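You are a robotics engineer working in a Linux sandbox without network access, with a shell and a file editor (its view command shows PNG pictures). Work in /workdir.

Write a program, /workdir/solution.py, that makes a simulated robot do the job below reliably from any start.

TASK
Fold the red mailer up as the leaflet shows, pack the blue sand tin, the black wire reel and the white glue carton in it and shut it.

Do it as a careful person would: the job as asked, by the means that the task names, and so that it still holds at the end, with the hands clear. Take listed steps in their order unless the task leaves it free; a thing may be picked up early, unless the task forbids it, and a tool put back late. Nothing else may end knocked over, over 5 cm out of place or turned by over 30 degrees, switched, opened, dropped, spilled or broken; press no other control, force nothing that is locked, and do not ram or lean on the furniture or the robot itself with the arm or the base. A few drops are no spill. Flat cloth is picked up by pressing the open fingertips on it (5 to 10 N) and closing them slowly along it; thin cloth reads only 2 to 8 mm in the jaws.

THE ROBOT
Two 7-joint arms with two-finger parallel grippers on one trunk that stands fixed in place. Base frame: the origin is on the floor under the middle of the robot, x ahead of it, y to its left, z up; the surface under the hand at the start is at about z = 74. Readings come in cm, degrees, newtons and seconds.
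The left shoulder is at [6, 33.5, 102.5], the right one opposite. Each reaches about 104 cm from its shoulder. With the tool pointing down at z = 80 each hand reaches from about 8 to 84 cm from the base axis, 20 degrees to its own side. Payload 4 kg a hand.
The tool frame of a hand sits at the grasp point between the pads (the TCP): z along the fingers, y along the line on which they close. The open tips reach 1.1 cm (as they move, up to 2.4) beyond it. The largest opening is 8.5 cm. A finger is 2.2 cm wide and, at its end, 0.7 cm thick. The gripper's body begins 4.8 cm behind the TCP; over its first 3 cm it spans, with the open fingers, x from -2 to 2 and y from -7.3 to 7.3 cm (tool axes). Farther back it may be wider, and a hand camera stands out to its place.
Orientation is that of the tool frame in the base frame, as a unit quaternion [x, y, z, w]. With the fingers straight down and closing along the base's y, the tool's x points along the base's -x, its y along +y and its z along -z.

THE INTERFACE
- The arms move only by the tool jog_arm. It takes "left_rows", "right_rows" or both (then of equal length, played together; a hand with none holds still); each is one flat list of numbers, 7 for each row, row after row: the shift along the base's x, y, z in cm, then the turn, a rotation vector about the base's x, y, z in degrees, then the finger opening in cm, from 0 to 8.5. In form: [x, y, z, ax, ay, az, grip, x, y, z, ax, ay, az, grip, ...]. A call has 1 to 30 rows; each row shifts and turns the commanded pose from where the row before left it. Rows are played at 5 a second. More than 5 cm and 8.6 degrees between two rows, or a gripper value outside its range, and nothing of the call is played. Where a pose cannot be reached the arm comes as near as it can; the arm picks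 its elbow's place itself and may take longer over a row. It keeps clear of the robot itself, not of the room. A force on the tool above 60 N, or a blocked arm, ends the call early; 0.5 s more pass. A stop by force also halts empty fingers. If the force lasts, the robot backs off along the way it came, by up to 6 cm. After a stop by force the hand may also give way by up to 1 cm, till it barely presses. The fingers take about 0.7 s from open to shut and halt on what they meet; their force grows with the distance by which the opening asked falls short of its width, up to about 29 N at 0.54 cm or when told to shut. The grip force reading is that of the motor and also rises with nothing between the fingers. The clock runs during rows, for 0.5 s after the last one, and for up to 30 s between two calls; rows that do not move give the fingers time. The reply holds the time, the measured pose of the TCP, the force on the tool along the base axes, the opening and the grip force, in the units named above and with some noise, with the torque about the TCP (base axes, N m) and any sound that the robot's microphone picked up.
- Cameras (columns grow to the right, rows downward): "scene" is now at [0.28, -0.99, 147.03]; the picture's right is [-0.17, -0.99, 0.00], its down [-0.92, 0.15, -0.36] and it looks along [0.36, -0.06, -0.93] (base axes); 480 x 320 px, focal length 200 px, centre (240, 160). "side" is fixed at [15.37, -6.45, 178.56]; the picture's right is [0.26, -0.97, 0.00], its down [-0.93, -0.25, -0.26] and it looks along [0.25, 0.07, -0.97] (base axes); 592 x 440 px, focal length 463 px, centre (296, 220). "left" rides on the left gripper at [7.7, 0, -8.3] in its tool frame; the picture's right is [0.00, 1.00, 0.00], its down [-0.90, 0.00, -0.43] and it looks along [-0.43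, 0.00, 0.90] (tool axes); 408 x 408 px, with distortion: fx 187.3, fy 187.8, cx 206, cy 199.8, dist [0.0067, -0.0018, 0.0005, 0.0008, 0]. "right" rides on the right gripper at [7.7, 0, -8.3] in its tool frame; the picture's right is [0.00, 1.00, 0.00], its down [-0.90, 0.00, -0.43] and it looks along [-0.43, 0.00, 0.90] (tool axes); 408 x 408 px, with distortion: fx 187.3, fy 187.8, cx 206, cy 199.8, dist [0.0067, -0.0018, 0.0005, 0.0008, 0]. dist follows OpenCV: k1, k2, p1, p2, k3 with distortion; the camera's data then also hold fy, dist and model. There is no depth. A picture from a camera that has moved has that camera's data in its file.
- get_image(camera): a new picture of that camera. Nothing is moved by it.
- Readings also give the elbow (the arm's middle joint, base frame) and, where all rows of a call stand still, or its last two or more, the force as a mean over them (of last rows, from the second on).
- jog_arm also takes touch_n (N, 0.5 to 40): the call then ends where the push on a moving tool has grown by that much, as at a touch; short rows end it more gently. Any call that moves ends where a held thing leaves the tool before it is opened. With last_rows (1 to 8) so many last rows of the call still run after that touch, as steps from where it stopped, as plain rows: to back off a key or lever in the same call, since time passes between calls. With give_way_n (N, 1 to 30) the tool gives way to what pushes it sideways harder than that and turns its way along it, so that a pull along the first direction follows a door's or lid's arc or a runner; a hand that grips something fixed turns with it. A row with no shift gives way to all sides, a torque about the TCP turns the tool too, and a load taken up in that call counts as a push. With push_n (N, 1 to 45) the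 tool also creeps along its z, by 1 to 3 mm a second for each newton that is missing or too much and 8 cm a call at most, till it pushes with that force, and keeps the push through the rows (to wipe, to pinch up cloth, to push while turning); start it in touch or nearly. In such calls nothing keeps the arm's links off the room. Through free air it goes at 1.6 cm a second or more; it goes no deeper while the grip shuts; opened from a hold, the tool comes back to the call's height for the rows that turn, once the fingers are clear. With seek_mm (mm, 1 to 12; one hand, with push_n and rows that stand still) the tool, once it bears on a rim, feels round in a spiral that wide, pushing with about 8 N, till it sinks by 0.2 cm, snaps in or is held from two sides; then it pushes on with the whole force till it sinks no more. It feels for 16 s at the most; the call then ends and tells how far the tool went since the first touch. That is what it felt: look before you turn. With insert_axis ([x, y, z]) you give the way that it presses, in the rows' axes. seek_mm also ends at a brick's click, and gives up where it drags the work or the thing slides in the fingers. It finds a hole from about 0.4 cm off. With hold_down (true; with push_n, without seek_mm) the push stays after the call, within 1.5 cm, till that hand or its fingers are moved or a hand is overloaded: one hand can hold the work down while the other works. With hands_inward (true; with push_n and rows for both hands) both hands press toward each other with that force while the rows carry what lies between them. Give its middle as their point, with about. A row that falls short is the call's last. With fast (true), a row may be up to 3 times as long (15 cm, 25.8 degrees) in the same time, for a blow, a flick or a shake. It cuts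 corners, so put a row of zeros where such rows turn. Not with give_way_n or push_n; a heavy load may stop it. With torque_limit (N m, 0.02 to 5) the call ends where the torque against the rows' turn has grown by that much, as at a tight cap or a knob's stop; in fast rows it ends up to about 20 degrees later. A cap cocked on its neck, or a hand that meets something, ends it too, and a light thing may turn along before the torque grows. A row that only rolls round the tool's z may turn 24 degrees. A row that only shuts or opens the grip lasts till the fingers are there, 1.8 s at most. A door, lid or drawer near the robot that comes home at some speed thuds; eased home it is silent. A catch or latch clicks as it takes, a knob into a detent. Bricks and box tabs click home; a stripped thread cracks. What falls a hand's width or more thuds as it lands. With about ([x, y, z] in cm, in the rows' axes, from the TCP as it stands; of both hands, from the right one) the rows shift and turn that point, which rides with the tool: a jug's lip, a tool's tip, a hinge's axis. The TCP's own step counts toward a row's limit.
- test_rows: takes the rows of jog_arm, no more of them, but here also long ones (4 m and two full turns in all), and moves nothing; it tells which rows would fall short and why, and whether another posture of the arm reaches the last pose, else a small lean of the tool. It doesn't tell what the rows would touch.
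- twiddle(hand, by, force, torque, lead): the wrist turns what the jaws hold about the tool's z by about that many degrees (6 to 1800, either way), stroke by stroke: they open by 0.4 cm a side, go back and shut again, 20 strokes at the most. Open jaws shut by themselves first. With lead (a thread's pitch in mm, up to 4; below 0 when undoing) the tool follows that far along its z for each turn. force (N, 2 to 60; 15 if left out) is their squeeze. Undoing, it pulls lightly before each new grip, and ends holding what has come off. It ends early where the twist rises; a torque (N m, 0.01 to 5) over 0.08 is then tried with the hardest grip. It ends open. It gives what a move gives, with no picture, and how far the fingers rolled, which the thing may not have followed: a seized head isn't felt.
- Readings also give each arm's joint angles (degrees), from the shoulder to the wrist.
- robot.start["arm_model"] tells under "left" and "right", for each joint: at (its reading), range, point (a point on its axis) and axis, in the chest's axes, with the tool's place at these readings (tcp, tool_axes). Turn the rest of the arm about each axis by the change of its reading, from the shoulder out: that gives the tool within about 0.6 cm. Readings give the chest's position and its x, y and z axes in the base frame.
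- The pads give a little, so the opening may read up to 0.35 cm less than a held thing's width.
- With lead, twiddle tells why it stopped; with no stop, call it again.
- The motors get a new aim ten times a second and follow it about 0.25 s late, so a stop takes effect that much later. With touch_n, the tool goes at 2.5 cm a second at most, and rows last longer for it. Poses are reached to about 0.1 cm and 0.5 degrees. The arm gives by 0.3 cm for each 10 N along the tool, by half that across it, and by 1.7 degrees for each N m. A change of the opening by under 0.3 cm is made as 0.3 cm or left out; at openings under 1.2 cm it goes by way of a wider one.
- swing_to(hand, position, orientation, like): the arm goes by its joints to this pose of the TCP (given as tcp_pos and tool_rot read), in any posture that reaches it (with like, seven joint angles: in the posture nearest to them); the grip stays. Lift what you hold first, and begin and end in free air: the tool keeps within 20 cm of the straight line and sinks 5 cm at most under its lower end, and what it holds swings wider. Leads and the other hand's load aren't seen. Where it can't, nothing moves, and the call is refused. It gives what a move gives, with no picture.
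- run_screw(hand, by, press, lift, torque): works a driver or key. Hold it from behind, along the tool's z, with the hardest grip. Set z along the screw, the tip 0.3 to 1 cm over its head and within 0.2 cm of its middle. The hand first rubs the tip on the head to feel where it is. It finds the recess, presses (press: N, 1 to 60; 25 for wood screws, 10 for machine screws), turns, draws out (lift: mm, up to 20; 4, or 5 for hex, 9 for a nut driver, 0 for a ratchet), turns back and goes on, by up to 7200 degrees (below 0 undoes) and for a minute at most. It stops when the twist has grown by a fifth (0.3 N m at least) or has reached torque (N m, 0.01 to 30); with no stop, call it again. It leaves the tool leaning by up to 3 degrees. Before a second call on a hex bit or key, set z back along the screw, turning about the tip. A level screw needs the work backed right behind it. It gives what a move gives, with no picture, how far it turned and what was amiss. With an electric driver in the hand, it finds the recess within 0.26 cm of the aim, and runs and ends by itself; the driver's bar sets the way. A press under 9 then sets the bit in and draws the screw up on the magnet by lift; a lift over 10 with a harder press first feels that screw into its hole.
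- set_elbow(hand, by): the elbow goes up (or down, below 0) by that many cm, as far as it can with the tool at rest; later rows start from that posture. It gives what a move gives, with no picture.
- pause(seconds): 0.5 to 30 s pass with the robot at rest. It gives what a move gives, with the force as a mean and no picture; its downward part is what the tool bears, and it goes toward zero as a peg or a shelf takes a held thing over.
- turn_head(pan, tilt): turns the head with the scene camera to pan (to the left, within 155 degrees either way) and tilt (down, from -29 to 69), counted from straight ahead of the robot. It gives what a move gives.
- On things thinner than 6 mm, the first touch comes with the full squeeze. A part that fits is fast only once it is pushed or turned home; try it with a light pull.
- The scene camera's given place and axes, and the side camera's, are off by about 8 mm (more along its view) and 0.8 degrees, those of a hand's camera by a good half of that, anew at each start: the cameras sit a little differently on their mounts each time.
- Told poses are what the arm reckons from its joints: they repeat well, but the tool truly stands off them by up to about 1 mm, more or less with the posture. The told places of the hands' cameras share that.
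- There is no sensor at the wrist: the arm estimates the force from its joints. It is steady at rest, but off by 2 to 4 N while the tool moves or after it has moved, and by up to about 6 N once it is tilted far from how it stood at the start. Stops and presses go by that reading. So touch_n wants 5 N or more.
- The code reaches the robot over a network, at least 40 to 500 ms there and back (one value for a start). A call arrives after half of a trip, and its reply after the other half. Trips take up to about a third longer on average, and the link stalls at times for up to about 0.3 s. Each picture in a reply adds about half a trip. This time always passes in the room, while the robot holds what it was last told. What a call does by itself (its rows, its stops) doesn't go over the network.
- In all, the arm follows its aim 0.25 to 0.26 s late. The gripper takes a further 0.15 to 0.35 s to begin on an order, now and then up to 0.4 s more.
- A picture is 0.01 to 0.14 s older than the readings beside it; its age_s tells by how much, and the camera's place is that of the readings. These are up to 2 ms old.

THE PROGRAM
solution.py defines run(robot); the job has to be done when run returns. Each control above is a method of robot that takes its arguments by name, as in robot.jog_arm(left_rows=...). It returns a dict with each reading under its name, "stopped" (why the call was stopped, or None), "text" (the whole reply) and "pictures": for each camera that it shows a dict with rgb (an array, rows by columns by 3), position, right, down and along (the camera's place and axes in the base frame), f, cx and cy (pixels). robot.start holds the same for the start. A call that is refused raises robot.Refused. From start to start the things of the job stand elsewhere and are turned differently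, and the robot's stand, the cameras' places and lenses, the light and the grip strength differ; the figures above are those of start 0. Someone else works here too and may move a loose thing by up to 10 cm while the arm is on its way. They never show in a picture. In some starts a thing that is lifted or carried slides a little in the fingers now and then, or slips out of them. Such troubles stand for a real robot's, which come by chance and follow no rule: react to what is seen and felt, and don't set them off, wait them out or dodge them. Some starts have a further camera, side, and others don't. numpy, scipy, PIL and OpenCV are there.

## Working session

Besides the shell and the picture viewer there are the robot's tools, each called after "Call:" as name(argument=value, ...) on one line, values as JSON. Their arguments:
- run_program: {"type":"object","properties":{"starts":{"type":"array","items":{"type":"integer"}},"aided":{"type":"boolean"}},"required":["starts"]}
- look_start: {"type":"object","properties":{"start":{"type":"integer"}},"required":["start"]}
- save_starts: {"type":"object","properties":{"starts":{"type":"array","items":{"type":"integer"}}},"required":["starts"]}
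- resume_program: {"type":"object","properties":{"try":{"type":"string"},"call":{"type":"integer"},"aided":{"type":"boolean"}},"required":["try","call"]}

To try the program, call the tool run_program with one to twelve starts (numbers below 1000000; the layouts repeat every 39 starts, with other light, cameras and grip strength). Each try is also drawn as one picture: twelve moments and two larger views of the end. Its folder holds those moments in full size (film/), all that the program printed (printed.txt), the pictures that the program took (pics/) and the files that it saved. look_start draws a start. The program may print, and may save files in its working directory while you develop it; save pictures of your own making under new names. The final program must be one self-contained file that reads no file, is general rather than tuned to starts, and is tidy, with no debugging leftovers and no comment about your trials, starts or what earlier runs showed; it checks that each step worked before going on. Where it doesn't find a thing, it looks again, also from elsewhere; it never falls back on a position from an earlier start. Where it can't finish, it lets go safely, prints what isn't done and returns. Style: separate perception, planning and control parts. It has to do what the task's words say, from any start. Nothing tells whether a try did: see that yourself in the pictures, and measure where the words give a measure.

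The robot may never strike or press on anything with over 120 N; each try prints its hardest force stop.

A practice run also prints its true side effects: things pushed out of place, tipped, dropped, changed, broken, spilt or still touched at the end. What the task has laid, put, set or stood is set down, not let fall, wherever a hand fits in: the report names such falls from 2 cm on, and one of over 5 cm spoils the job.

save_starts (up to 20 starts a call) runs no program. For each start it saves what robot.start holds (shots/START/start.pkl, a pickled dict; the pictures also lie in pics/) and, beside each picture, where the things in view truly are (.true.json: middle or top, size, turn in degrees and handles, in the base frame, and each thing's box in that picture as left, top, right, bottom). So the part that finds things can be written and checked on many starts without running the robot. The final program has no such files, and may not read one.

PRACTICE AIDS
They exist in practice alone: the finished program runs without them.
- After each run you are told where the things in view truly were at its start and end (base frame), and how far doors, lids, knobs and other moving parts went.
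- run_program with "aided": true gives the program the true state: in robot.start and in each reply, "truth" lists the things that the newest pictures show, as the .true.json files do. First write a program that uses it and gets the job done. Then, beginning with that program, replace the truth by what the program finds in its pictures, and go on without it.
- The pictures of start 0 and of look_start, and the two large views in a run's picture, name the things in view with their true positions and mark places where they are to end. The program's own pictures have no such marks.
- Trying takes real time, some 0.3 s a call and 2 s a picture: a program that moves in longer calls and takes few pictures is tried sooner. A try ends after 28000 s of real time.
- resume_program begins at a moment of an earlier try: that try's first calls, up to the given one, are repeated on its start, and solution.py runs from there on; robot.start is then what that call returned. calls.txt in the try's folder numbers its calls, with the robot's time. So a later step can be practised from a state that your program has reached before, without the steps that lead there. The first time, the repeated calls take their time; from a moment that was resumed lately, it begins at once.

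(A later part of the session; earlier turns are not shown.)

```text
truly, parts that move: red mailer right inner wall turns from 90 (shut) to 0 (open) degrees: 0 at the start, 0 to 110.2 on the way, 88.1 at the end; red mailer back wall turns from 90 (shut) to 0 (open) degrees: -0 at the start, -0.3 to 160.1 on the way, 91.1 at the end; red mailer left back ear turns from 90 (shut) to 0 (open) degrees: 0 at the start, -71.3 to 151.4 on the way, 89.5 at the end; red mailer lid turns from 90 (shut) to 0 (open) degrees: -0 at the start, -11.3 to 91.4 on the way, 91.3 at the end; red mailer right wall top turns from 90 (shut) to 0 (open) degrees: 0 at the start, 0 to 99 on the way, 91.2 at the end; red mailer left lid wing turns from 90 (shut) to 0 (open) degrees: 0 at the start, -0.1 to 154.9 on the way, 89.7 at the end; red mailer left outer wall turns from 90 (shut) to 0 (open) degrees: -0 at the start, -0.6 to 90.5 on the way, 89.5 at the end; red mailer left wall top turns from 90 (shut) to 0 (open) degrees: 0 at the start, 0 to 99.3 on the way, 89.9 at the end
DONE t=722

start 129: the program ran to its end; ended at 789 s after 321 calls; force stops 0; side effects: none; picture: runs/035_start129/film.png
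truly, at the start (base frame, cm): red mailer middle [45.3, 14.0, 74.1], turned -73.0 degrees; blue sand tin middle [44.6, -16.2, 76.5], turned 152.0 degrees; red mailer inside top [45.7, 14.1, 74.3], turned -73.0 degrees; black wire reel middle [41.0, -22.9, 76.3], turned 152.0 degrees; white glue carton middle [37.6, -29.1, 76.3], turned 152.0 degrees; red mailer back wall middle [53.5, 16.4, 74.1], turned to -0.0 degrees (shut 90.0, open 0.0); red mailer lid middle [61.6, 18.8, 74.1], turned to -0.0 degrees (shut 90.0, open 0.0); red mailer left back ear middle [50.1, 27.4, 74.1], turned to 0.0 degrees (shut 90.0, open 0.0); red mailer right back ear middle [56.7, 5.4, 74.1], turned to 0.0 degrees (shut 90.0, open 0.0); red mailer left outer wall middle [41.8, 25.7, 74.1], turned to -0.0 degrees (shut 90.0, open 0.0); red mailer left lid wing middle [58.7, 28.8, 74.1], turned to 0.0 degrees (shut 90.0, open 0.0); red mailer right outer wall middle [48.9, 2.2, 74.1], turned to -0.0 degrees (shut 90.0, open 0.0); refill goods board middle [41.2, -22.5, 74.5], turned 152.0 degrees; red mailer right lid wing middle [64.6, 9.0, 74.1], turned to 0.0 degrees (shut 90.0, open 0.0); red mailer front wall middle [37.2, 11.5, 74.1], turned to 0.0 degrees (shut 90.0, open 0.0); red mailer left wall top middle [40.9, 28.8, 74.1], turned to 0.0 degrees (shut 90.0, open 0.0)
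truly, at the end (base frame, cm): red mailer middle [48.8, 13.2, 74.1], turned 180.0 degrees; blue sand tin middle [44.8, 10.6, 75.8], turned -136.0 degrees; red mailer inside top [48.8, 12.8, 74.3], turned 180.0 degrees; black wire reel middle [51.5, 10.6, 75.6], turned -138.0 degrees; white glue carton middle [48.8, 15.7, 75.6], turned -180.0 degrees; red mailer back wall middle [48.8, 7.6, 77.1], turned to 91.2 degrees (shut 90.0, open 0.0); red mailer front wall middle [48.8, 18.9, 77.0], turned to 89.2 degrees (shut 90.0, open 0.0); red mailer tuck flap middle [48.8, 18.6, 76.9], turned to 88.3 degrees (shut 90.0, open 0.0); red mailer lid middle [48.8, 13.1, 79.7], turned to 91.2 degrees (shut 90.0, open 0.0); red mailer left wall top middle [57.8, 13.2, 80.0], turned to 86.1 degrees (shut 90.0, open 0.0); red mailer right wall top middle [39.8, 13.2, 80.0], turned to 90.1 degrees (shut 90.0, open 0.0); red mailer right front ear middle [39.8, 16.4, 77.0], turned to 89.5 degrees (shut 90.0, open 0.0); red mailer left front ear middle [57.8, 16.3, 77.0], turned to 89.5 degrees (shut 90.0, open 0.0); red mailer left back ear middle [57.8, 10.1, 76.9], turned to 89.5 degrees (shut 90.0, open 0.0); red mailer right back ear middle [39.8, 10.1, 76.9], turned to 89.5 degrees (shut 90.0, open 0.0); red mailer left lid wing middle [57.0, 13.1, 77.6], turned to 91.0 degrees (shut 90.0, open 0.0)
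truly, parts that move: red mailer back wall turns from 90 (shut) to 0 (open) degrees: -0 at the start, -0 to 161.8 on the way, 91.2 at the end; red mailer lid turns from 90 (shut) to 0 (open) degrees: -0 at the start, -14.2 to 91.3 on the way, 91.2 at the end; red mailer left back ear turns from 90 (shut) to 0 (open) degrees: 0 at the start, -76.6 to 150.2 on the way, 89.5 at the end; red mailer right back ear turns from 90 (shut) to 0 (open) degrees: 0 at the start, -76.6 to 149.3 on the way, 89.5 at the end; red mailer left outer wall turns from 90 (shut) to 0 (open) degrees: -0 at the start, -0 to 90.5 on the way, 89.5 at the end; red mailer left lid wing turns from 90 (shut) to 0 (open) degrees: 0 at the start, 0 to 156 on the way, 91 at the end; red mailer right outer wall turns from 90 (shut) to 0 (open) degrees: -0 at the start, -0.2 to 90.5 on the way, 89.5 at the end; red mailer right lid wing turns from 90 (shut) to 0 (open) degrees: 0 at the start, -3.9 to 158.3 on the way, 92.1 at the end
DONE t=788

start 130: the program ran to its end; ended at 874 s after 341 calls; force stops 0; side effects: none; picture: runs/035_start130/film.png
truly, at the start (base frame, cm): red mailer middle [31.9, 16.1, 74.1], turned -92.0 degrees; blue sand tin middle [33.5, -12.9, 76.5], turned 178.0 degrees; red mailer inside top [32.3, 16.1, 74.3], turned -92.0 degrees; black wire reel middle [33.3, -20.5, 76.3], turned 178.0 degrees; white glue carton middle [33.1, -27.6, 76.3], turned 178.0 degrees; red mailer lid middle [48.8, 15.5, 74.1], turned to -0.0 degrees (shut 90.0, open 0.0); red mailer tuck flap middle [56.8, 15.3, 74.1], turned to -0.0 degrees (shut 90.0, open 0.0); red mailer left lid wing middle [49.2, 25.9, 74.1], turned to 0.0 degrees (shut 90.0, open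 0.0); red mailer right lid wing middle [48.6, 5.2, 74.1], turned to 0.0 degrees (shut 90.0, open 0.0); red mailer back wall middle [40.4, 15.8, 74.1], turned to -0.0 degrees (shut 90.0, open 0.0); mailer leaflet middle [75.6, 12.6, 87.3], turned -91.0 degrees; red mailer left back ear middle [40.6, 27.3, 74.1], turned to 0.0 degrees (shut 90.0, open 0.0); red mailer right back ear middle [39.9, 4.3, 74.1], turned to 0.0 degrees (shut 90.0, open 0.0); refill goods board middle [33.3, -20.1, 74.5], turned 178.0 degrees; red mailer left outer wall middle [32.3, 28.3, 74.1], turned to -0.0 degrees (shut 90.0, open 0.0); red mailer right outer wall middle [31.5, 3.8, 74.1], turned to -0.0 degrees (shut 90.0, open 0.0)
truly, at the end (base frame, cm): red mailer middle [49.0, 15.3, 74.1], turned -179.0 degrees; blue sand tin middle [45.1, 12.8, 75.8], turned -118.0 degrees; red mailer inside top [49.0, 14.9, 74.3], turned -179.0 degrees; black wire reel middle [51.8, 12.7, 75.6], turned -120.0 degrees; white glue carton middle [49.1, 18.1, 75.6], turned 2.0 degrees; red mailer front wall middle [48.9, 21.0, 77.0], turned to 89.3 degrees (shut 90.0, open 0.0); red mailer tuck flap middle [48.9, 20.7, 76.9], turned to 88.3 degrees (shut 90.0, open 0.0); red mailer back wall middle [49.1, 9.8, 77.1], turned to 91.1 degrees (shut 90.0, open 0.0); red mailer lid middle [49.0, 15.3, 79.7], turned to 91.3 degrees (shut 90.0, open 0.0); red mailer left wall top middle [58.0, 15.5, 80.0], turned to 86.0 degrees (shut 90.0, open 0.0); red mailer right wall top middle [40.0, 15.2, 79.9], turned to 92.5 degrees (shut 90.0, open 0.0); red mailer left front ear middle [58.0, 18.7, 76.9], turned to 89.5 degrees (shut 90.0, open 0.0); red mailer right front ear middle [40.0, 18.4, 76.9],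 turned to 89.5 degrees (shut 90.0, open 0.0); red mailer left back ear middle [58.1, 12.4, 76.9], turned to 89.5 degrees (shut 90.0, open 0.0); red mailer right back ear middle [40.0, 12.1, 76.9], turned to 89.5 degrees (shut 90.0, open 0.0); red mailer left lid wing middle [57.2, 15.4, 77.6], turned to 88.9 degrees (shut 90.0, open 0.0)
truly, parts that move: red mailer lid turns from 90 (shut) to 0 (open) degrees: -0 at the start, -16.3 to 91.3 on the way, 91.3 at the end; red mailer tuck flap turns from 90 (shut) to 0 (open) degrees: -0 at the start, -0 to 115.5 on the way, 88.3 at the end; red mailer left lid wing turns from 90 (shut) to 0 (open) degrees: 0 at the start, 0 to 150 on the way, 88.9 at the end; red mailer right lid wing turns from 90 (shut) to 0 (open) degrees: 0 at the start, -5.3 to 158.1 on the way, 92.2 at the end; red mailer back wall turns from 90 (shut) to 0 (open) degrees: -0 at the start, -0 to 163 on the way, 91.1 at the end; red mailer left back ear turns from 90 (shut) to 0 (open) degrees: 0 at the start, -78.8 to 149.7 on the way, 89.5 at the end; red mailer right back ear turns from 90 (shut) to 0 (open) degrees: 0 at the start, -78.8 to 153.1 on the way, 89.5 at the end; red mailer left outer wall turns from 90 (shut) to 0 (open) degrees: -0 at the start, -0 to 90.5 on the way, 89.5 at the end
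DONE t=872

start 131: the program ran to its end; ended at 143 s after 72 calls; force stops 0; side effects: none; picture: runs/035_start131/film.png
truly, at the start (base frame, cm): red mailer middle [44.3, 15.8, 74.1], turned -86.0 degrees; blue sand tin middle [42.4, -14.3, 76.5], turned 173.0 degrees; red mailer inside top [44.7, 15.9, 74.3], turned -86.0 degrees; black wire reel middle [41.5, -21.8, 76.3], turned 173.0 degrees; white glue carton middle [40.7, -28.9, 76.3], turned 173.0 degrees; red mailer left back ear middle [52.0, 27.8, 74.1], turned to 0.0 degrees (shut 90.0, open 0.0); red mailer back wall middle [52.9, 16.4, 74.1], turned to -0.0 degrees (shut 90.0, open 0.0); refill goods board middle [41.6, -21.4, 74.5], turned 173.0 degrees; red mailer left outer wall middle [43.5, 28.1, 74.1], turned to -0.0 degrees (shut 90.0, open 0.0); red mailer left wall top middle [43.3, 31.3, 74.1], turned to 0.0 degrees (shut 90.0, open 0.0); red mailer left lid wing middle [60.7, 27.2, 74.1], turned to 0.0 degrees (shut 90.0, open 0.0); red mailer lid middle [61.2, 16.9, 74.1], turned to -0.0 degrees (shut 90.0, open 0.0); red mailer left inner wall middle [43.1, 34.5, 74.1], turned to 0.0 degrees (shut 90.0, open 0.0); red mailer left front ear middle [35.2, 26.8, 74.1], turned to -0.0 degrees (shut 90.0, open 0.0); red mailer front wall middle [35.8, 15.3, 74.1], turned to 0.0 degrees (shut 90.0, open 0.0); red mailer right back ear middle [53.5, 4.9, 74.1], turned to 0.0 degrees (shut 90.0, open 0.0)
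truly, at the end (base frame, cm): red mailer middle [49.5, 16.3, 74.2], turned -77.0 degrees; blue sand tin middle [42.4, -14.3, 76.5], turned 173.0 degrees; red mailer inside top [49.9, 16.4, 74.3], turned -77.0 degrees; black wire reel middle [41.5, -21.8, 76.3], turned 173.0 degrees; white glue carton middle [40.7, -28.9, 76.3], turned 173.0 degrees; red mailer right front ear middle [44.5, 4.0, 76.7], turned to -44.6 degrees (shut 90.0, open 0.0); red mailer left inner wall middle [45.2, 34.4, 74.2], turned to -0.0 degrees (shut 90.0, open 0.0); red mailer left front ear middle [39.6, 25.0, 76.7], turned to -44.6 degrees (shut 90.0, open 0.0); red mailer left wall top middle [45.9, 31.4, 74.2], turned to -0.0 degrees (shut 90.0, open 0.0); red mailer left lid wing middle [62.4, 30.0, 79.4], turned to 0.0 degrees (shut 90.0, open 0.0); red mailer left back ear middle [54.7, 29.3, 75.4], turned to 0.1 degrees (shut 90.0, open 0.0); red mailer left outer wall middle [46.7, 28.2, 74.2], turned to 0.0 degrees (shut 90.0, open 0.0); red mailer right inner wall middle [53.8, -1.9, 74.2], turned to 0.0 degrees (shut 90.0, open 0.0); red mailer right wall top middle [53.0, 1.2, 74.2], turned to -0.0 degrees (shut 90.0, open 0.0); red mailer right outer wall middle [52.3, 4.4, 74.2], turned to 0.0 degrees (shut 90.0, open 0.0); refill goods board middle [41.6, -21.4, 74.5], turned 173.0 degrees
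truly, parts that move: red mailer left back ear turns from 90 (shut) to 0 (open) degrees: 0 at the start, 0 to 0.1 on the way, 0.1 at the end; red mailer back wall turns from 90 (shut) to 0 (open) degrees: -0 at the start, -0.1 to 67.2 on the way, 27.8 at the end; red mailer left outer wall turns from 90 (shut) to 0 (open) degrees: -0 at the start, -0 to 0.1 on the way, 0 at the end; red mailer left wall top turns from 90 (shut) to 0 (open) degrees: 0 at the start, 0 to 0 on the way, -0 at the end; red mailer left lid wing turns from 90 (shut) to 0 (open) degrees: 0 at the start, 0 to 0 on the way, 0 at the end; red mailer lid turns from 90 (shut) to 0 (open) degrees: -0 at the start, -0 to 1.1 on the way, 1.1 at the end; red mailer left inner wall turns from 90 (shut) to 0 (open) degrees: 0 at the start, 0 to 0 on the way, -0 at the end; red mailer left front ear turns from 90 (shut) to 0 (open) degrees: -0 at the start, -78.9 to -0 on the way, -44.6 at the end
STOPPED the mailer is not seen as it should be

start 132: the program ran to its end; ended at 743 s after 323 calls; force stops 0; side effects: none; picture: runs/035_start132/film.png
truly, at the start (base frame, cm): red mailer middle [53.4, 11.8, 74.1], turned -70.0 degrees; blue sand tin middle [47.9, -15.6, 76.5], turned -174.0 degrees; red mailer inside top [53.8, 11.9, 74.3], turned -70.0 degrees; black wire reel middle [48.7, -23.2, 76.3], turned -174.0 degrees; white glue carton middle [49.5, -30.2, 76.3], turned -174.0 degrees; red mailer front wall middle [45.4, 8.9, 74.1], turned to 0.0 degrees (shut 90.0, open 0.0); red mailer back wall middle [61.5, 14.6, 74.1], turned to -0.0 degrees (shut 90.0, open 0.0); red mailer left outer wall middle [49.3, 23.3, 74.1], turned to -0.0 degrees (shut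 90.0, open 0.0); red mailer left front ear middle [41.7, 19.8, 74.1], turned to -0.0 degrees (shut 90.0, open 0.0); red mailer left back ear middle [57.5, 25.4, 74.1], turned to 0.0 degrees (shut 90.0, open 0.0); red mailer left wall top middle [48.2, 26.4, 74.1], turned to 0.0 degrees (shut 90.0, open 0.0); refill goods board middle [48.7, -22.8, 74.5], turned -174.0 degrees; red mailer right outer wall middle [57.6, 0.2, 74.1], turned to -0.0 degrees (shut 90.0, open 0.0); red mailer right front ear middle [49.4, -1.9, 74.1], turned to -0.0 degrees (shut 90.0, open 0.0); red mailer right back ear middle [65.2, 3.8, 74.1], turned to 0.0 degrees (shut 90.0, open 0.0); red mailer left inner wall middle [47.2, 29.3, 74.1], turned to 0.0 degrees (shut 90.0, open 0.0)
truly, at the end (base frame, cm): red mailer middle [49.3, 13.1, 74.1], turned -180.0 degrees; blue sand tin middle [45.3, 10.9, 75.8], turned -123.0 degrees; red mailer inside top [49.3, 12.7, 74.3], turned -180.0 degrees; black wire reel middle [52.0, 10.6, 75.6], turned -134.0 degrees; white glue carton middle [49.2, 15.7, 75.6], turned -180.0 degrees; red mailer front wall middle [49.3, 18.8, 77.0], turned to 89.2 degrees (shut 90.0, open 0.0); red mailer tuck flap middle [49.3, 18.5, 76.9], turned to 88.3 degrees (shut 90.0, open 0.0); red mailer back wall middle [49.4, 7.5, 77.1], turned to 91.2 degrees (shut 90.0, open 0.0); red mailer lid middle [49.3, 13.0, 79.7], turned to 91.2 degrees (shut 90.0, open 0.0); red mailer left wall top middle [58.4, 13.1, 80.0], turned to 88.6 degrees (shut 90.0, open 0.0); red mailer right wall top middle [40.3, 13.1, 79.9], turned to 92.8 degrees (shut 90.0, open 0.0); red mailer left front ear middle [58.4, 16.3, 77.0], turned to 89.5 degrees (shut 90.0, open 0.0);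 red mailer right front ear middle [40.3, 16.3, 77.0], turned to 89.5 degrees (shut 90.0, open 0.0); red mailer left back ear middle [58.4, 10.0, 76.9], turned to 89.5 degrees (shut 90.0, open 0.0); red mailer right back ear middle [40.3, 10.0, 76.9], turned to 89.5 degrees (shut 90.0, open 0.0); red mailer left lid wing middle [57.5, 13.0, 77.6], turned to 92.5 degrees (shut 90.0, open 0.0)
truly, parts that move: red mailer front wall turns from 90 (shut) to 0 (open) degrees: 0 at the start, 0 to 161.6 on the way, 89.2 at the end; red mailer back wall turns from 90 (shut) to 0 (open) degrees: -0 at the start, -0.2 to 161.7 on the way, 91.2 at the end; red mailer left outer wall turns from 90 (shut) to 0 (open) degrees: -0 at the start, -0 to 90.5 on the way, 89.5 at the end; red mailer left front ear turns from 90 (shut) to 0 (open) degrees: -0 at the start, -78.9 to 149.7 on the way, 89.5 at the end; red mailer left back ear turns from 90 (shut) to 0 (open) degrees: 0 at the start, -76.2 to 149.9 on the way, 89.5 at the end; red mailer left wall top turns from 90 (shut) to 0 (open) degrees: 0 at the start, -7.7 to 98.8 on the way, 88.6 at the end; red mailer right outer wall turns from 90 (shut) to 0 (open) degrees: -0 at the start, -0.2 to 90.5 on the way, 89.5 at the end; red mailer right front ear turns from 90 (shut) to 0 (open) degrees: -0 at the start, -78.9 to 145.3 on the way, 89.5 at the end
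DONE t=742

start 135: the program ran to its end; ended at 795 s after 359 calls; force stops 0; side effects: none; picture: runs/035_start135/film.png
truly, at the start (base frame, cm): red mailer middle [43.0, 19.0, 74.1], turned -95.0 degrees; blue sand tin middle [52.2, -24.9, 76.5], turned 100.0 degrees; red mailer inside top [43.4, 19.0, 74.3], turned -95.0 degrees; black wire reel middle [44.7, -26.3, 76.3], turned 100.0 degrees; white glue carton middle [37.7, -27.6, 76.3], turned 100.0 degrees; red mailer back wall middle [51.6, 18.3, 74.1], turned to -0.0 degrees (shut 90.0, open 0.0); refill goods board middle [45.1, -26.2, 74.5], turned 100.0 degrees; red mailer lid middle [59.9, 17.6, 74.1], turned to -0.0 degrees (shut 90.0, open 0.0); red mailer right back ear middle [50.5, 6.9, 74.1], turned to 0.0 degrees (shut 90.0, open 0.0); red mailer right lid wing middle [59.2, 7.3, 74.1], turned to 0.0 degrees (shut 90.0, open 0.0); red mailer right outer wall middle [42.0, 6.8, 74.1], turned to -0.0 degrees (shut 90.0, open 0.0); red mailer left back ear middle [52.3, 29.8, 74.1], turned to 0.0 degrees (shut 90.0, open 0.0); red mailer right wall top middle [41.8, 3.6, 74.1], turned to 0.0 degrees (shut 90.0, open 0.0); red mailer left lid wing middle [60.8, 27.9, 74.1], turned to 0.0 degrees (shut 90.0, open 0.0); red mailer tuck flap middle [67.9, 17.0, 74.1], turned to -0.0 degrees (shut 90.0, open 0.0); red mailer right inner wall middle [41.5, 0.4, 74.1], turned to 0.0 degrees (shut 90.0, open 0.0)
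truly, at the end (base frame, cm): red mailer middle [48.8, 12.0, 74.1], turned 180.0 degrees; red mailer inside top [48.8, 11.6, 74.3], turned 180.0 degrees; black wire reel middle [51.6, 9.4, 75.6], turned 173.0 degrees; white glue carton middle [48.8, 14.5, 75.6], turned 178.0 degrees; red mailer back wall middle [48.8, 6.4, 77.1], turned to 91.2 degrees (shut 90.0, open 0.0); red mailer front wall middle [48.8, 17.7, 77.0], turned to 89.2 degrees (shut 90.0, open 0.0); red mailer tuck flap middle [48.8, 17.4, 76.9], turned to 88.4 degrees (shut 90.0, open 0.0); red mailer lid middle [48.8, 12.0, 79.7], turned to 91.2 degrees (shut 90.0, open 0.0); red mailer left wall top middle [57.8, 11.9, 80.0], turned to 86.1 degrees (shut 90.0, open 0.0); red mailer right wall top middle [39.8, 12.0, 79.9], turned to 92.5 degrees (shut 90.0, open 0.0); red mailer right front ear middle [39.8, 15.2, 77.0], turned to 89.5 degrees (shut 90.0, open 0.0); red mailer left back ear middle [57.8, 8.8, 76.9], turned to 89.5 degrees (shut 90.0, open 0.0); red mailer left front ear middle [57.8, 15.1, 77.0], turned to 89.5 degrees (shut 90.0, open 0.0); red mailer right back ear middle [39.8, 8.9, 76.9], turned to 89.5 degrees (shut 90.0, open 0.0); red mailer left lid wing middle [57.1, 11.9, 77.6], turned to 89.0 degrees (shut 90.0, open 0.0); red mailer right lid wing middle [40.6, 12.0, 77.6], turned to 90.2 degrees (shut 90.0, open 0.0)
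truly, parts that move: red mailer back wall turns from 90 (shut) to 0 (open) degrees: -0 at the start, -0.1 to 161.8 on the way, 91.2 at the end; red mailer lid turns from 90 (shut) to 0 (open) degrees: -0 at the start, -14.2 to 91.2 on the way, 91.2 at the end; red mailer right back ear turns from 90 (shut) to 0 (open) degrees: 0 at the start, -76.6 to 152.5 on the way, 89.5 at the end; red mailer right lid wing turns from 90 (shut) to 0 (open) degrees: 0 at the start, -4 to 155.5 on the way, 90.2 at the end; red mailer right outer wall turns from 90 (shut) to 0 (open) degrees: -0 at the start, -0.2 to 90.5 on the way, 89.5 at the end; red mailer left back ear turns from 90 (shut) to 0 (open) degrees: 0 at the start, -76.6 to 148.4 on the way, 89.5 at the end; red mailer right wall top turns from 90 (shut) to 0 (open) degrees: 0 at the start, 0 to 99 on the way, 92.5 at the end; red mailer left lid wing turns from 90 (shut) to 0 (open) degrees: 0 at the start, 0 to 153.4 on the way, 89 at the end
Backing off: the black wire reel is not in the hand
DONE t=794

start 136: the program ran to its end; ended at 693 s after 319 calls; force stops 0; side effects: none; picture: runs/035_start136/film.png
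truly, at the start (base frame, cm): red mailer middle [39.0, 12.7, 74.1], turned -125.0 degrees; blue sand tin middle [47.4, -20.8, 76.5], turned 140.0 degrees; red mailer inside top [39.4, 12.5, 74.3], turned -125.0 degrees; black wire reel middle [42.5, -26.6, 76.3], turned 140.0 degrees; white glue carton middle [38.0, -32.0, 76.3], turned 140.0 degrees; refill goods board middle [42.8, -26.3, 74.5], turned 140.0 degrees; red mailer back wall middle [46.1, 7.8, 74.1], turned to -0.0 degrees (shut 90.0, open 0.0); red mailer lid middle [53.0, 3.0, 74.1], turned to -0.0 degrees (shut 90.0, open 0.0); red mailer right back ear middle [39.4, -1.5, 74.1], turned to 0.0 degrees (shut 90.0, open 0.0); red mailer left back ear middle [52.5, 17.3, 74.1], turned to 0.0 degrees (shut 90.0, open 0.0); red mailer right lid wing middle [47.1, -5.5, 74.1], turned to 0.0 degrees (shut 90.0, open 0.0); red mailer left lid wing middle [58.9, 11.4, 74.1], turned to 0.0 degrees (shut 90.0, open 0.0); red mailer right outer wall middle [32.1, 2.6, 74.1], turned to -0.0 degrees (shut 90.0, open 0.0); red mailer left outer wall middle [46.0, 22.8, 74.1], turned to -0.0 degrees (shut 90.0, open 0.0); red mailer front wall middle [32.0, 17.6, 74.1], turned to 0.0 degrees (shut 90.0, open 0.0); red mailer right wall top middle [30.2, 0.0, 74.1], turned to 0.0 degrees (shut 90.0, open 0.0)
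truly, at the end (base frame, cm): red mailer middle [49.0, 12.1, 74.1], turned 180.0 degrees; red mailer inside top [49.0, 11.7, 74.3], turned 180.0 degrees; black wire reel middle [51.5, 9.5, 75.6], turned -150.0 degrees; white glue carton middle [48.9, 14.7, 75.6], turned 179.0 degrees; red mailer back wall middle [49.0, 6.5, 77.1], turned to 91.2 degrees (shut 90.0, open 0.0); red mailer front wall middle [49.0, 17.8, 77.0], turned to 89.2 degrees (shut 90.0, open 0.0); red mailer tuck flap middle [49.0, 17.5, 76.9], turned to 88.3 degrees (shut 90.0, open 0.0); red mailer lid middle [49.0, 12.1, 79.7], turned to 91.2 degrees (shut 90.0, open 0.0); red mailer left wall top middle [58.0, 12.1, 80.0], turned to 87.2 degrees (shut 90.0, open 0.0); red mailer right wall top middle [40.0, 12.1, 79.9], turned to 93.1 degrees (shut 90.0, open 0.0); red mailer right front ear middle [40.0, 15.3, 77.0], turned to 89.5 degrees (shut 90.0, open 0.0); red mailer left front ear middle [58.0, 15.3, 77.0], turned to 89.5 degrees (shut 90.0, open 0.0); red mailer left back ear middle [58.0, 9.0, 76.9], turned to 89.5 degrees (shut 90.0, open 0.0); red mailer right back ear middle [40.0, 9.0, 76.9], turned to 89.5 degrees (shut 90.0, open 0.0); red mailer left lid wing middle [57.2, 12.1, 77.6], turned to 91.1 degrees (shut 90.0, open 0.0); red mailer left inner wall middle [57.7, 12.1, 77.1], turned to 92.1 degrees (shut 90.0, open 0.0)
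truly, parts that move: red mailer back wall turns from 90 (shut) to 0 (open) degrees: -0 at the start, -0 to 160.9 on the way, 91.2 at the end; red mailer lid turns from 90 (shut) to 0 (open) degrees: -0 at the start, -12.6 to 91.2 on the way, 91.2 at the end; red mailer right back ear turns from 90 (shut) to 0 (open) degrees: 0 at the start, -73.7 to 148.5 on the way, 89.5 at the end; red mailer left back ear turns from 90 (shut) to 0 (open) degrees: 0 at the start, -73.7 to 150.4 on the way, 89.5 at the end; red mailer right lid wing turns from 90 (shut) to 0 (open) degrees: 0 at the start, -5 to 155.9 on the way, 89.8 at the end; red mailer left lid wing turns from 90 (shut) to 0 (open) degrees: 0 at the start, 0 to 157.1 on the way, 91.1 at the end; red mailer right outer wall turns from 90 (shut) to 0 (open) degrees: -0 at the start, -0.2 to 90.5 on the way, 89.5 at the end; red mailer left outer wall turns from 90 (shut) to 0 (open) degrees: -0 at the start, -0 to 90.5 on the way, 89.5 at the end
DONE t=692

start 137: the program ran to its end; ended at 867 s after 356 calls; force stops 0; side effects: none; picture: runs/035_start137/film.png
truly, at the start (base frame, cm): red mailer middle [39.6, 7.7, 74.1], turned -95.0 degrees; blue sand tin middle [42.7, -38.6, 76.5], turned -14.0 degrees; red mailer inside top [40.0, 7.6, 74.3], turned -95.0 degrees; black wire reel middle [44.6, -31.3, 76.3], turned -14.0 degrees; white glue carton middle [46.4, -24.4, 76.3], turned -14.0 degrees; refill goods board middle [44.5, -31.6, 74.5], turned -14.0 degrees; red mailer back wall middle [48.2, 7.0, 74.1], turned to -0.0 degrees (shut 90.0, open 0.0); red mailer lid middle [56.5, 6.3, 74.1], turned to -0.0 degrees (shut 90.0, open 0.0); red mailer left back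 ear middle [49.0, 18.4, 74.1], turned to 0.0 degrees (shut 90.0, open 0.0); red mailer right back ear middle [47.1, -4.5, 74.1], turned to 0.0 degrees (shut 90.0, open 0.0); red mailer left outer wall middle [40.7, 19.9, 74.1], turned to -0.0 degrees (shut 90.0, open 0.0); red mailer right outer wall middle [38.6, -4.5, 74.1], turned to -0.0 degrees (shut 90.0, open 0.0); red mailer front wall middle [31.2, 8.4, 74.1], turned to 0.0 degrees (shut 90.0, open 0.0); red mailer left lid wing middle [57.5, 16.5, 74.1], turned to 0.0 degrees (shut 90.0, open 0.0); red mailer right lid wing middle [55.8, -4.0, 74.1], turned to 0.0 degrees (shut 90.0, open 0.0); red mailer left wall top middle [40.9, 23.1, 74.1], turned to 0.0 degrees (shut 90.0, open 0.0)
truly, at the end (base frame, cm): red mailer middle [49.0, 12.1, 74.1], turned 180.0 degrees; blue sand tin middle [44.8, 9.7, 75.8], turned 61.0 degrees; red mailer inside top [49.0, 11.7, 74.3], turned 180.0 degrees; black wire reel middle [51.5, 9.3, 75.6], turned 45.0 degrees; white glue carton middle [49.0, 14.6, 75.6], turned 0.0 degrees; red mailer back wall middle [49.0, 6.5, 77.1], turned to 91.1 degrees (shut 90.0, open 0.0); red mailer front wall middle [49.0, 17.8, 77.0], turned to 89.3 degrees (shut 90.0, open 0.0); red mailer tuck flap middle [49.0, 17.5, 76.9], turned to 88.3 degrees (shut 90.0, open 0.0); red mailer lid middle [49.0, 12.0, 79.7], turned to 91.3 degrees (shut 90.0, open 0.0); red mailer left wall top middle [58.0, 12.1, 80.0], turned to 83.7 degrees (shut 90.0, open 0.0); red mailer right wall top middle [40.0, 12.1, 80.0], turned to 88.5 degrees (shut 90.0, open 0.0); red mailer left back ear middle [58.0, 9.0, 76.9], turned to 89.5 degrees (shut 90.0, open 0.0); red mailer right back ear middle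 [40.0, 9.0, 76.9], turned to 89.5 degrees (shut 90.0, open 0.0); red mailer left front ear middle [58.0, 15.2, 76.9], turned to 89.5 degrees (shut 90.0, open 0.0); red mailer left lid wing middle [57.2, 12.0, 77.6], turned to 89.3 degrees (shut 90.0, open 0.0); red mailer right lid wing middle [40.7, 12.0, 77.6], turned to 88.9 degrees (shut 90.0, open 0.0)
truly, parts that move: red mailer back wall turns from 90 (shut) to 0 (open) degrees: -0 at the start, -0 to 162.6 on the way, 91.1 at the end; red mailer lid turns from 90 (shut) to 0 (open) degrees: -0 at the start, -15.6 to 91.3 on the way, 91.3 at the end; red mailer left back ear turns from 90 (shut) to 0 (open) degrees: 0 at the start, -78.8 to 149.7 on the way, 89.5 at the end; red mailer right back ear turns from 90 (shut) to 0 (open) degrees: 0 at the start, -78.8 to 152 on the way, 89.5 at the end; red mailer left outer wall turns from 90 (shut) to 0 (open) degrees: -0 at the start, -0 to 90.5 on the way, 89.5 at the end; red mailer right outer wall turns from 90 (shut) to 0 (open) degrees: -0 at the start, -0.2 to 90.5 on the way, 89.5 at the end; red mailer front wall turns from 90 (shut) to 0 (open) degrees: 0 at the start, 0 to 161.7 on the way, 89.3 at the end; red mailer left lid wing turns from 90 (shut) to 0 (open) degrees: 0 at the start, 0 to 153.5 on the way, 89.3 at the end
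Backing off: the fingers lost their hold
DONE t=865

start 138: the program ran to its end; ended at 705 s after 319 calls; force stops 0; side effects: none; picture: runs/035_start138/film.png
truly, at the start (base frame, cm): red mailer middle [44.9, 11.8, 74.1], turned -71.0 degrees; blue sand tin middle [51.0, -18.8, 76.5], turned 98.0 degrees; red mailer inside top [45.3, 11.9, 74.3], turned -71.0 degrees; black wire reel middle [43.5, -19.9, 76.3], turned 98.0 degrees; white glue carton middle [36.5, -20.9, 76.3], turned 98.0 degrees; refill goods board middle [43.9, -19.8, 74.5], turned 98.0 degrees; red mailer front wall middle [36.9, 9.0, 74.1], turned to 0.0 degrees (shut 90.0, open 0.0); red mailer back wall middle [53.0, 14.6, 74.1], turned to -0.0 degrees (shut 90.0, open 0.0); red mailer right outer wall middle [48.9, 0.2, 74.1], turned to -0.0 degrees (shut 90.0, open 0.0); red mailer right front ear middle [40.7, -1.8, 74.1], turned to -0.0 degrees (shut 90.0, open 0.0); red mailer right inner wall middle [51.0, -5.9, 74.1], turned to 0.0 degrees (shut 90.0, open 0.0); red mailer right back ear middle [56.6, 3.7, 74.1], turned to 0.0 degrees (shut 90.0, open 0.0); red mailer right wall top middle [50.0, -2.9, 74.1], turned to 0.0 degrees (shut 90.0, open 0.0); red mailer left outer wall middle [40.9, 23.3, 74.1], turned to -0.0 degrees (shut 90.0, open 0.0); red mailer left front ear middle [33.2, 19.8, 74.1], turned to -0.0 degrees (shut 90.0, open 0.0); red mailer left back ear middle [49.1, 25.4, 74.1], turned to 0.0 degrees (shut 90.0, open 0.0)
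truly, at the end (base frame, cm): red mailer middle [48.9, 12.0, 74.1], turned -180.0 degrees; blue sand tin middle [44.9, 9.5, 75.8], turned 171.0 degrees; red mailer inside top [48.9, 11.6, 74.3], turned -180.0 degrees; black wire reel middle [51.7, 9.5, 75.6], turned 169.0 degrees; white glue carton middle [48.9, 14.8, 75.6], turned -179.0 degrees; red mailer back wall middle [49.0, 6.4, 77.1], turned to 91.1 degrees (shut 90.0, open 0.0); red mailer front wall middle [48.9, 17.7, 77.0], turned to 89.3 degrees (shut 90.0, open 0.0); red mailer tuck flap middle [48.9, 17.4, 76.9], turned to 88.2 degrees (shut 90.0, open 0.0); red mailer lid middle [48.9, 12.0, 79.7], turned to 91.3 degrees (shut 90.0, open 0.0); red mailer right wall top middle [39.9, 12.0, 79.9], turned to 92.2 degrees (shut 90.0, open 0.0); red mailer left wall top middle [58.0, 12.1, 80.0], turned to 86.8 degrees (shut 90.0, open 0.0); red mailer left front ear middle [57.9, 15.3, 76.9], turned to 89.5 degrees (shut 90.0, open 0.0); red mailer right back ear middle [39.9, 8.9, 76.9], turned to 89.5 degrees (shut 90.0, open 0.0); red mailer right front ear middle [39.9, 15.2, 76.9], turned to 89.5 degrees (shut 90.0, open 0.0); red mailer left back ear middle [58.0, 9.0, 76.9], turned to 89.5 degrees (shut 90.0, open 0.0); refill goods board middle [43.9, -19.8, 74.5], turned 98.0 degrees
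truly, parts that move: red mailer front wall turns from 90 (shut) to 0 (open) degrees: 0 at the start, 0 to 161.7 on the way, 89.3 at the end; red mailer back wall turns from 90 (shut) to 0 (open) degrees: -0 at the start, -0 to 160.5 on the way, 91.1 at the end; red mailer right outer wall turns from 90 (shut) to 0 (open) degrees: -0 at the start, -0.2 to 90.4 on the way, 89.5 at the end; red mailer right front ear turns from 90 (shut) to 0 (open) degrees: -0 at the start, -78.9 to 146.1 on the way, 89.5 at the end; red mailer right inner wall turns from 90 (shut) to 0 (open) degrees: 0 at the start, -0.1 to 105.6 on the way, 87.1 at the end; red mailer right back ear turns from 90 (shut) to 0 (open) degrees: 0 at the start, -72.3 to 150 on the way, 89.5 at the end; red mailer right wall top turns from 90 (shut) to 0 (open) degrees: 0 at the start, -0.1 to 98.7 on the way, 92.2 at the end; red mailer left outer wall turns from 90 (shut) to 0 (open) degrees: -0 at the start, -0 to 90.5 on the way, 89.5 at the end
DONE t=704

start 140: the program ran to its end; ended at 648 s after 286 calls; force stops 0; side effects: none; picture: runs/035_start140/film.png
truly, at the start (base frame, cm): red mailer middle [44.8, 16.0, 74.1], turned -79.0 degrees; blue sand tin middle [39.5, -25.2, 76.5], turned -49.0 degrees; red mailer inside top [45.2, 16.1, 74.3], turned -79.0 degrees; black wire reel middle [45.2, -20.2, 76.3], turned -49.0 degrees; white glue carton middle [50.5, -15.5, 76.3], turned -49.0 degrees; refill goods board middle [44.9, -20.4, 74.5], turned -49.0 degrees; red mailer right inner wall middle [48.4, -2.3, 74.1], turned to 0.0 degrees (shut 90.0, open 0.0); red mailer right wall top middle [47.8, 0.8, 74.1], turned to 0.0 degrees (shut 90.0, open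 0.0); red mailer front wall middle [36.5, 14.4, 74.1], turned to 0.0 degrees (shut 90.0, open 0.0); red mailer right outer wall middle [47.2, 4.0, 74.1], turned to -0.0 degrees (shut 90.0, open 0.0); red mailer back wall middle [53.2, 17.7, 74.1], turned to -0.0 degrees (shut 90.0, open 0.0); red mailer right front ear middle [38.8, 3.1, 74.1], turned to -0.0 degrees (shut 90.0, open 0.0); red mailer right back ear middle [55.3, 6.4, 74.1], turned to 0.0 degrees (shut 90.0, open 0.0); red mailer left outer wall middle [42.4, 28.0, 74.1], turned to -0.0 degrees (shut 90.0, open 0.0); red mailer left front ear middle [34.3, 25.6, 74.1], turned to -0.0 degrees (shut 90.0, open 0.0); red mailer left back ear middle [50.9, 28.9, 74.1], turned to 0.0 degrees (shut 90.0, open 0.0)
truly, at the end (base frame, cm): red mailer middle [49.2, 14.9, 74.1], turned 90.0 degrees; blue sand tin middle [39.5, -25.2, 76.5], turned -49.0 degrees; red mailer inside top [48.8, 14.9, 74.3], turned 90.0 degrees; black wire reel middle [45.2, -20.2, 76.3], turned -49.0 degrees; white glue carton middle [50.5, -15.5, 76.3], turned -49.0 degrees; red mailer right lid wing middle [43.8, 25.2, 85.5], turned to 3.2 degrees (shut 90.0, open 0.0); red mailer left lid wing middle [43.8, 4.6, 85.5], turned to 1.3 degrees (shut 90.0, open 0.0); red mailer tuck flap middle [43.8, 14.9, 93.5], turned to 0.2 degrees (shut 90.0, open 0.0); red mailer right wall top middle [49.2, 23.9, 79.9], turned to 91.6 degrees (shut 90.0, open 0.0); red mailer left inner wall middle [49.3, 1.0, 78.6], turned to 49.1 degrees (shut 90.0, open 0.0); red mailer lid middle [43.7, 14.9, 85.4], turned to -0.4 degrees (shut 90.0, open 0.0); red mailer right outer wall middle [49.2, 24.3, 77.1], turned to 89.5 degrees (shut 90.0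, open 0.0); red mailer left wall top middle [49.3, -0.2, 75.7], turned to 56.2 degrees (shut 90.0, open 0.0); red mailer right inner wall middle [49.2, 23.5, 77.1], turned to 87.7 degrees (shut 90.0, open 0.0); red mailer right front ear middle [52.3, 23.9, 76.9], turned to 89.5 degrees (shut 90.0, open 0.0); red mailer right back ear middle [46.1, 23.9, 76.9], turned to 89.5 degrees (shut 90.0, open 0.0)
truly, parts that move: red mailer right inner wall turns from 90 (shut) to 0 (open) degrees: 0 at the start, 0 to 107.1 on the way, 87.7 at the end; red mailer right wall top turns from 90 (shut) to 0 (open) degrees: 0 at the start, 0 to 98.3 on the way, 91.6 at the end; red mailer front wall turns from 90 (shut) to 0 (open) degrees: 0 at the start, 0 to 161.6 on the way, 90 at the end; red mailer right outer wall turns from 90 (shut) to 0 (open) degrees: -0 at the start, -0.2 to 90.5 on the way, 89.5 at the end; red mailer back wall turns from 90 (shut) to 0 (open) degrees: -0 at the start, -0 to 161 on the way, 91 at the end; red mailer right front ear turns from 90 (shut) to 0 (open) degrees: -0 at the start, -78.8 to 143.6 on the way, 89.5 at the end; red mailer right back ear turns from 90 (shut) to 0 (open) degrees: 0 at the start, -74.2 to 149.2 on the way, 89.5 at the end; red mailer left outer wall turns from 90 (shut) to 0 (open) degrees: -0 at the start, -0.6 to 90.5 on the way, 12.6 at the end
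STOPPED it did not work in 4 tries
```

```bash
cd /workdir; for s in 117 140; do echo "== $s"; awk '/^\[6\]/{f=1} f' runs/035_start$s/log.txt | cut -c1-150 | head -34; awk '/^\[6\]/{f=1} f' runs/035_start$s/log.txt | grep -v '^    [0-9]' | cut -c1-150 ; done
```

```text
== 117
[6] roll a side wall with the right hand t=383
    0 t=389 L(-5.8,-3.5,7.3)F(-1,2,1) box(0.1,0.0,-0.4)
    1 t=391 L(-5.8,-2.4,3.5)F(1,2,3)
    2 t=392 L(-5.7,-2.1,2.3)F(1,1,3)g0.28
 see1 t=392 (49.6,11.8,181) q=0.59 err(0.14,0.05,0.8) 
    0 t=396 R(11.3,11.4,12.4)F(-1,2,1)
    1 t=399 R(5.7,11.5,12.5)F(1,0,1)
    2 t=401 R(8.3,19.0,12.5)F(1,-1,0)
    3 t=402 R(-3.5,23.9,12.0)F(1,0,1)
    4 t=404 R(-3.6,23.0,1.8)F(0,0,2) L(-5.7,-2.1,4.9)F(0,0,0)g0.28 box(0.0,0.2,-0.4)
    5 t=405 R(-3.5,20.9,1.8)F(1,4,3) box(-0.1,0.0,-0.4)
    6 t=406 L(-5.7,-2.0,2.3)F(1,0,3)g0.28 low=13 lwt=7 liw=6
    7 t=410 R(-1.5,9.9,7.6)F(2,4,1) lfe=90 llw=80 low=89 lwt=2 liw=0
    8 t=414 R(-1.9,8.7,7.2)F(2,17,13) box(-0.2,-0.7,-0.4) lfe=96 lbe=97 llw=92 lwt=9 liw=-3
    9 t=416 R(-1.1,8.1,7.9)F(-1,23,3) box(0.0,-1.6,-3.4) lfe=108 lbe=109 llw=96
    10 t=418 R(-0.8,8.6,7.5)F(0,2,4)g4.48 box(0.0,-0.3,-1.4) lfe=95 lbe=95 llw=146 lwt=17 liw=10
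    11 t=422 R(-0.9,7.3,5.9)F(4,5,34)g5.04 llw=163 lwt=30 liw=14
    12 t=426 R(-0.9,8.4,2.3)F(2,6,17)g3.60 box(0.0,-0.2,-0.4) lfe=90 lbe=90 llw=94 lwt=95 liw=10
   t=428 STOP stopped in row 4 (right hand): the held thing left the tool; the comma
   t=430 STOP stopped in row 4 (right hand): the held thing left the tool; the comma
    13 t=430 R(-0.9,8.5,2.3)F(0,0,3)g3.53 llw=121 liw=14
   t=432 STOP stopped in row 7 (right hand): the held thing left the tool; the comma
    14 t=433 R(-0.9,8.8,2.2)F(-1,-1,15)g3.53 llw=115 lwt=98
    15 t=435 R(-0.9,8.8,2.2)F(-2,0,10)g3.92
    16 t=437 R(-0.5,9.1,8.0)F(1,-1,1) llw=105 low=80 lwt=82
    17 t=438 R(0.0,8.6,7.0)F(1,-1,2) llw=102
    18 t=441 R(-0.1,8.6,6.1)F(4,3,18) llw=97 lwt=93
    19 t=443 R(-1.9,20.0,18.0)F(0,-1,0) bw=88 lid=-2 low=76
    0 t=444 L(-5.7,-2.4,3.5)F(-1,0,0) box(-0.1,-0.2,0.6)
    1 t=446 L(-8.9,-8.6,24.4)F(0,1,0) lwt=85
    0 t=449 L(-0.1,-17.3,28.6)F(0,1,2) R(0.2,17.2,28.5)F(2,-1,0)
 see2 t=449 (49.7,11.9,181) q=0.75 err(0.07,0.01,0.4) llw=1/95 low=76/76 lwt=90/85 liw=90/12
    0 t=454 L(-5.7,-3.4,7.3)F(-1,0,1) box(0.1,0.0,-0.4)
    1 t=456 L(-5.8,-2.3,3.5)F(-2,0,3)
[6] roll a side wall with the right hand t=383
 see1 t=392 (49.6,11.8,181) q=0.59 err(0.14,0.05,0.8) 
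   t=428 STOP stopped in row 4 (right hand): the held thing left the tool; the comma
   t=430 STOP stopped in row 4 (right hand): the held thing left the tool; the comma
   t=432 STOP stopped in row 7 (right hand): the held thing left the tool; the comma
 see2 t=449 (49.7,11.9,181) q=0.75 err(0.07,0.01,0.4) llw=1/95 low=76/76 lwt=90/85 liw=90/12
 see1 t=457 (49.1,12.0,181) q=0.60 err(-0.58,0.15,0.3) liw=90/12
   t=498 STOP stopped in row 2 (right hand): the held thing left the tool; the comma
   t=504 STOP stopped in row 5 (right hand): the held thing left the tool; the comma
 see2 t=511 (49.9,12.4,182) q=0.70 err(0.05,0.09,-0.1) llw=1/80 low=60/60 lwt=88/71 liw=90/39
 see1 t=520 (49.5,12.5,-178) q=0.57 err(-0.29,0.20,0.0) liw=90/39
   t=550 STOP stopped in row 14 (right hand): the held thing left the tool; the comm
   t=561 STOP stopped in row 2 (right hand): the held thing left the tool; the comma
 see2 t=572 (49.8,12.7,182) q=0.69 err(-0.11,-0.03,0.1) llw=1/93 low=56/54 lwt=88/62 liw=90/52
 see1 t=582 (49.8,12.7,-177) q=0.55 err(-0.03,0.02,1.2) liw=90/52
   t=624 STOP stopped in row 3 (right hand): the held thing left the tool; the comma
   t=628 STOP stopped in row 3 (right hand): the held thing left the tool; the comma
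 see2 t=636 (49.8,13.2,181) q=0.73 err(0.08,0.04,0.3) llw=0/93 low=47/42 lwt=-6/47 liw=85/36
STOPPED it did not work in 4 tries
== 140
[6] roll a side wall with the right hand t=393
    0 t=398 L(-5.7,-3.5,7.2)F(0,3,1) box(0.0,0.1,-0.3)
    1 t=400 L(-5.8,-2.4,3.4)F(-2,3,1)
    2 t=402 L(-5.7,-2.0,2.2)F(0,1,1)g0.29
 see1 t=402 (49.1,13.9,180) q=0.72 err(-0.04,0.11,0.1) 
    0 t=405 R(11.3,11.4,12.5)F(-1,1,-3)
    1 t=408 R(5.8,11.5,12.5)F(2,-1,-3) box(0.0,0.1,0.7) bw=91 lid=4 llw=6
    2 t=410 R(8.3,18.9,12.5)F(1,-1,-1) box(0.0,0.0,-0.3) lid=1 llw=1
    3 t=412 R(-3.5,23.9,12.0)F(2,2,-2)
    4 t=414 R(-3.5,23.0,1.8)F(2,1,-1) L(-5.7,-2.1,4.8)F(-1,2,0)g0.29
    5 t=415 R(-3.5,20.9,1.9)F(1,4,-1) low=3
    6 t=416 L(-5.7,-2.0,2.2)F(0,2,1)g0.29 low=13 lwt=7 liw=6
    7 t=420 R(-1.5,10.0,7.7)F(1,1,-3) lfe=89 low=86 lwt=4 liw=3
    8 t=424 R(-1.6,8.1,7.0)F(2,8,4) box(-0.1,-0.3,-0.3) low=90 lwt=39 liw=8
    9 t=426 R(-0.6,6.5,8.2)F(0,0,1) box(0.1,0.0,-0.3) lwt=46
    10 t=428 R(-0.5,8.5,7.5)F(0,-1,2)
    11 t=432 R(-0.6,7.5,3.8)F(-2,-1,2) lwt=99 liw=14
    12 t=436 R(-0.5,8.1,1.4)F(-1,-1,3) liw=59
    13 t=438 R(-0.6,8.4,1.5)F(-1,-2,5)g2.45 lwt=96 liw=65
    14 t=440 R(-0.6,8.7,1.6)F(1,-2,6)g1.84 box(0.0,0.2,0.7) lwt=79 liw=89
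    15 t=441 R(-0.5,8.9,1.5)F(1,-2,1) liw=84
    16 t=442 R(-0.6,9.0,8.1)F(-1,1,0) box(0.0,0.0,-0.3) low=52 lwt=57 liw=47
    17 t=444 R(0.0,8.6,7.0)F(-1,0,3) lwt=60 liw=49
    18 t=446 R(-0.1,8.5,6.1)F(4,5,16) liw=59
    19 t=448 R(-1.9,19.9,18.1)F(-1,0,-3) lfe=87 liw=47
    0 t=450 L(-5.7,-2.4,3.5)F(-1,1,0) box(-0.1,-0.4,-0.3)
    1 t=452 L(-8.9,-8.6,24.3)F(0,1,0) lwt=56
    0 t=455 L(-0.1,-17.3,28.6)F(1,2,1) R(0.1,17.1,28.7)F(1,1,-4)
 see2 t=455 (49.2,14.3,180) q=0.81 err(-0.02,0.04,-0.0) low=51/50 lwt=87/56 liw=90/46
    0 t=460 L(-5.8,-3.4,7.2)F(0,2,1) box(0.0,0.0,0.0)
    1 t=462 L(-5.7,-2.4,3.4)F(-1,2,1)
    2 t=464 L(-5.7,-2.0,2.2)F(0,2,0)g0.29
 see1 t=464 (49.2,14.4,-180) q=0.61 err(-0.03,0.13,0.1) liw=90/46
    0 t=469 R(11.2,11.6,12.5)F(2,1,-2)
[6] roll a side wall with the right hand t=393
 see1 t=402 (49.1,13.9,180) q=0.72 err(-0.04,0.11,0.1) 
 see2 t=455 (49.2,14.3,180) q=0.81 err(-0.02,0.04,-0.0) low=51/50 lwt=87/56 liw=90/46
 see1 t=464 (49.2,14.4,-180) q=0.61 err(-0.03,0.13,0.1) liw=90/46
 see2 t=519 (49.2,14.6,180) q=0.90 err(0.03,0.01,0.0) low=21/14 lwt=18/56 liw=85/49
 see1 t=528 (49.2,14.6,180) q=0.70 err(0.01,0.07,0.1) 
 see2 t=582 (49.2,14.7,180) q=0.89 err(0.01,0.06,0.2) low=20/13 lwt=18/56 liw=85/49
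 see1 t=591 (49.1,14.7,-179) q=0.69 err(0.02,0.13,0.5) 
 see2 t=644 (49.2,15.0,180) q=0.91 err(0.03,0.06,0.4) low=20/13 lwt=15/56 liw=87/49
STOPPED it did not work in 4 tries
```

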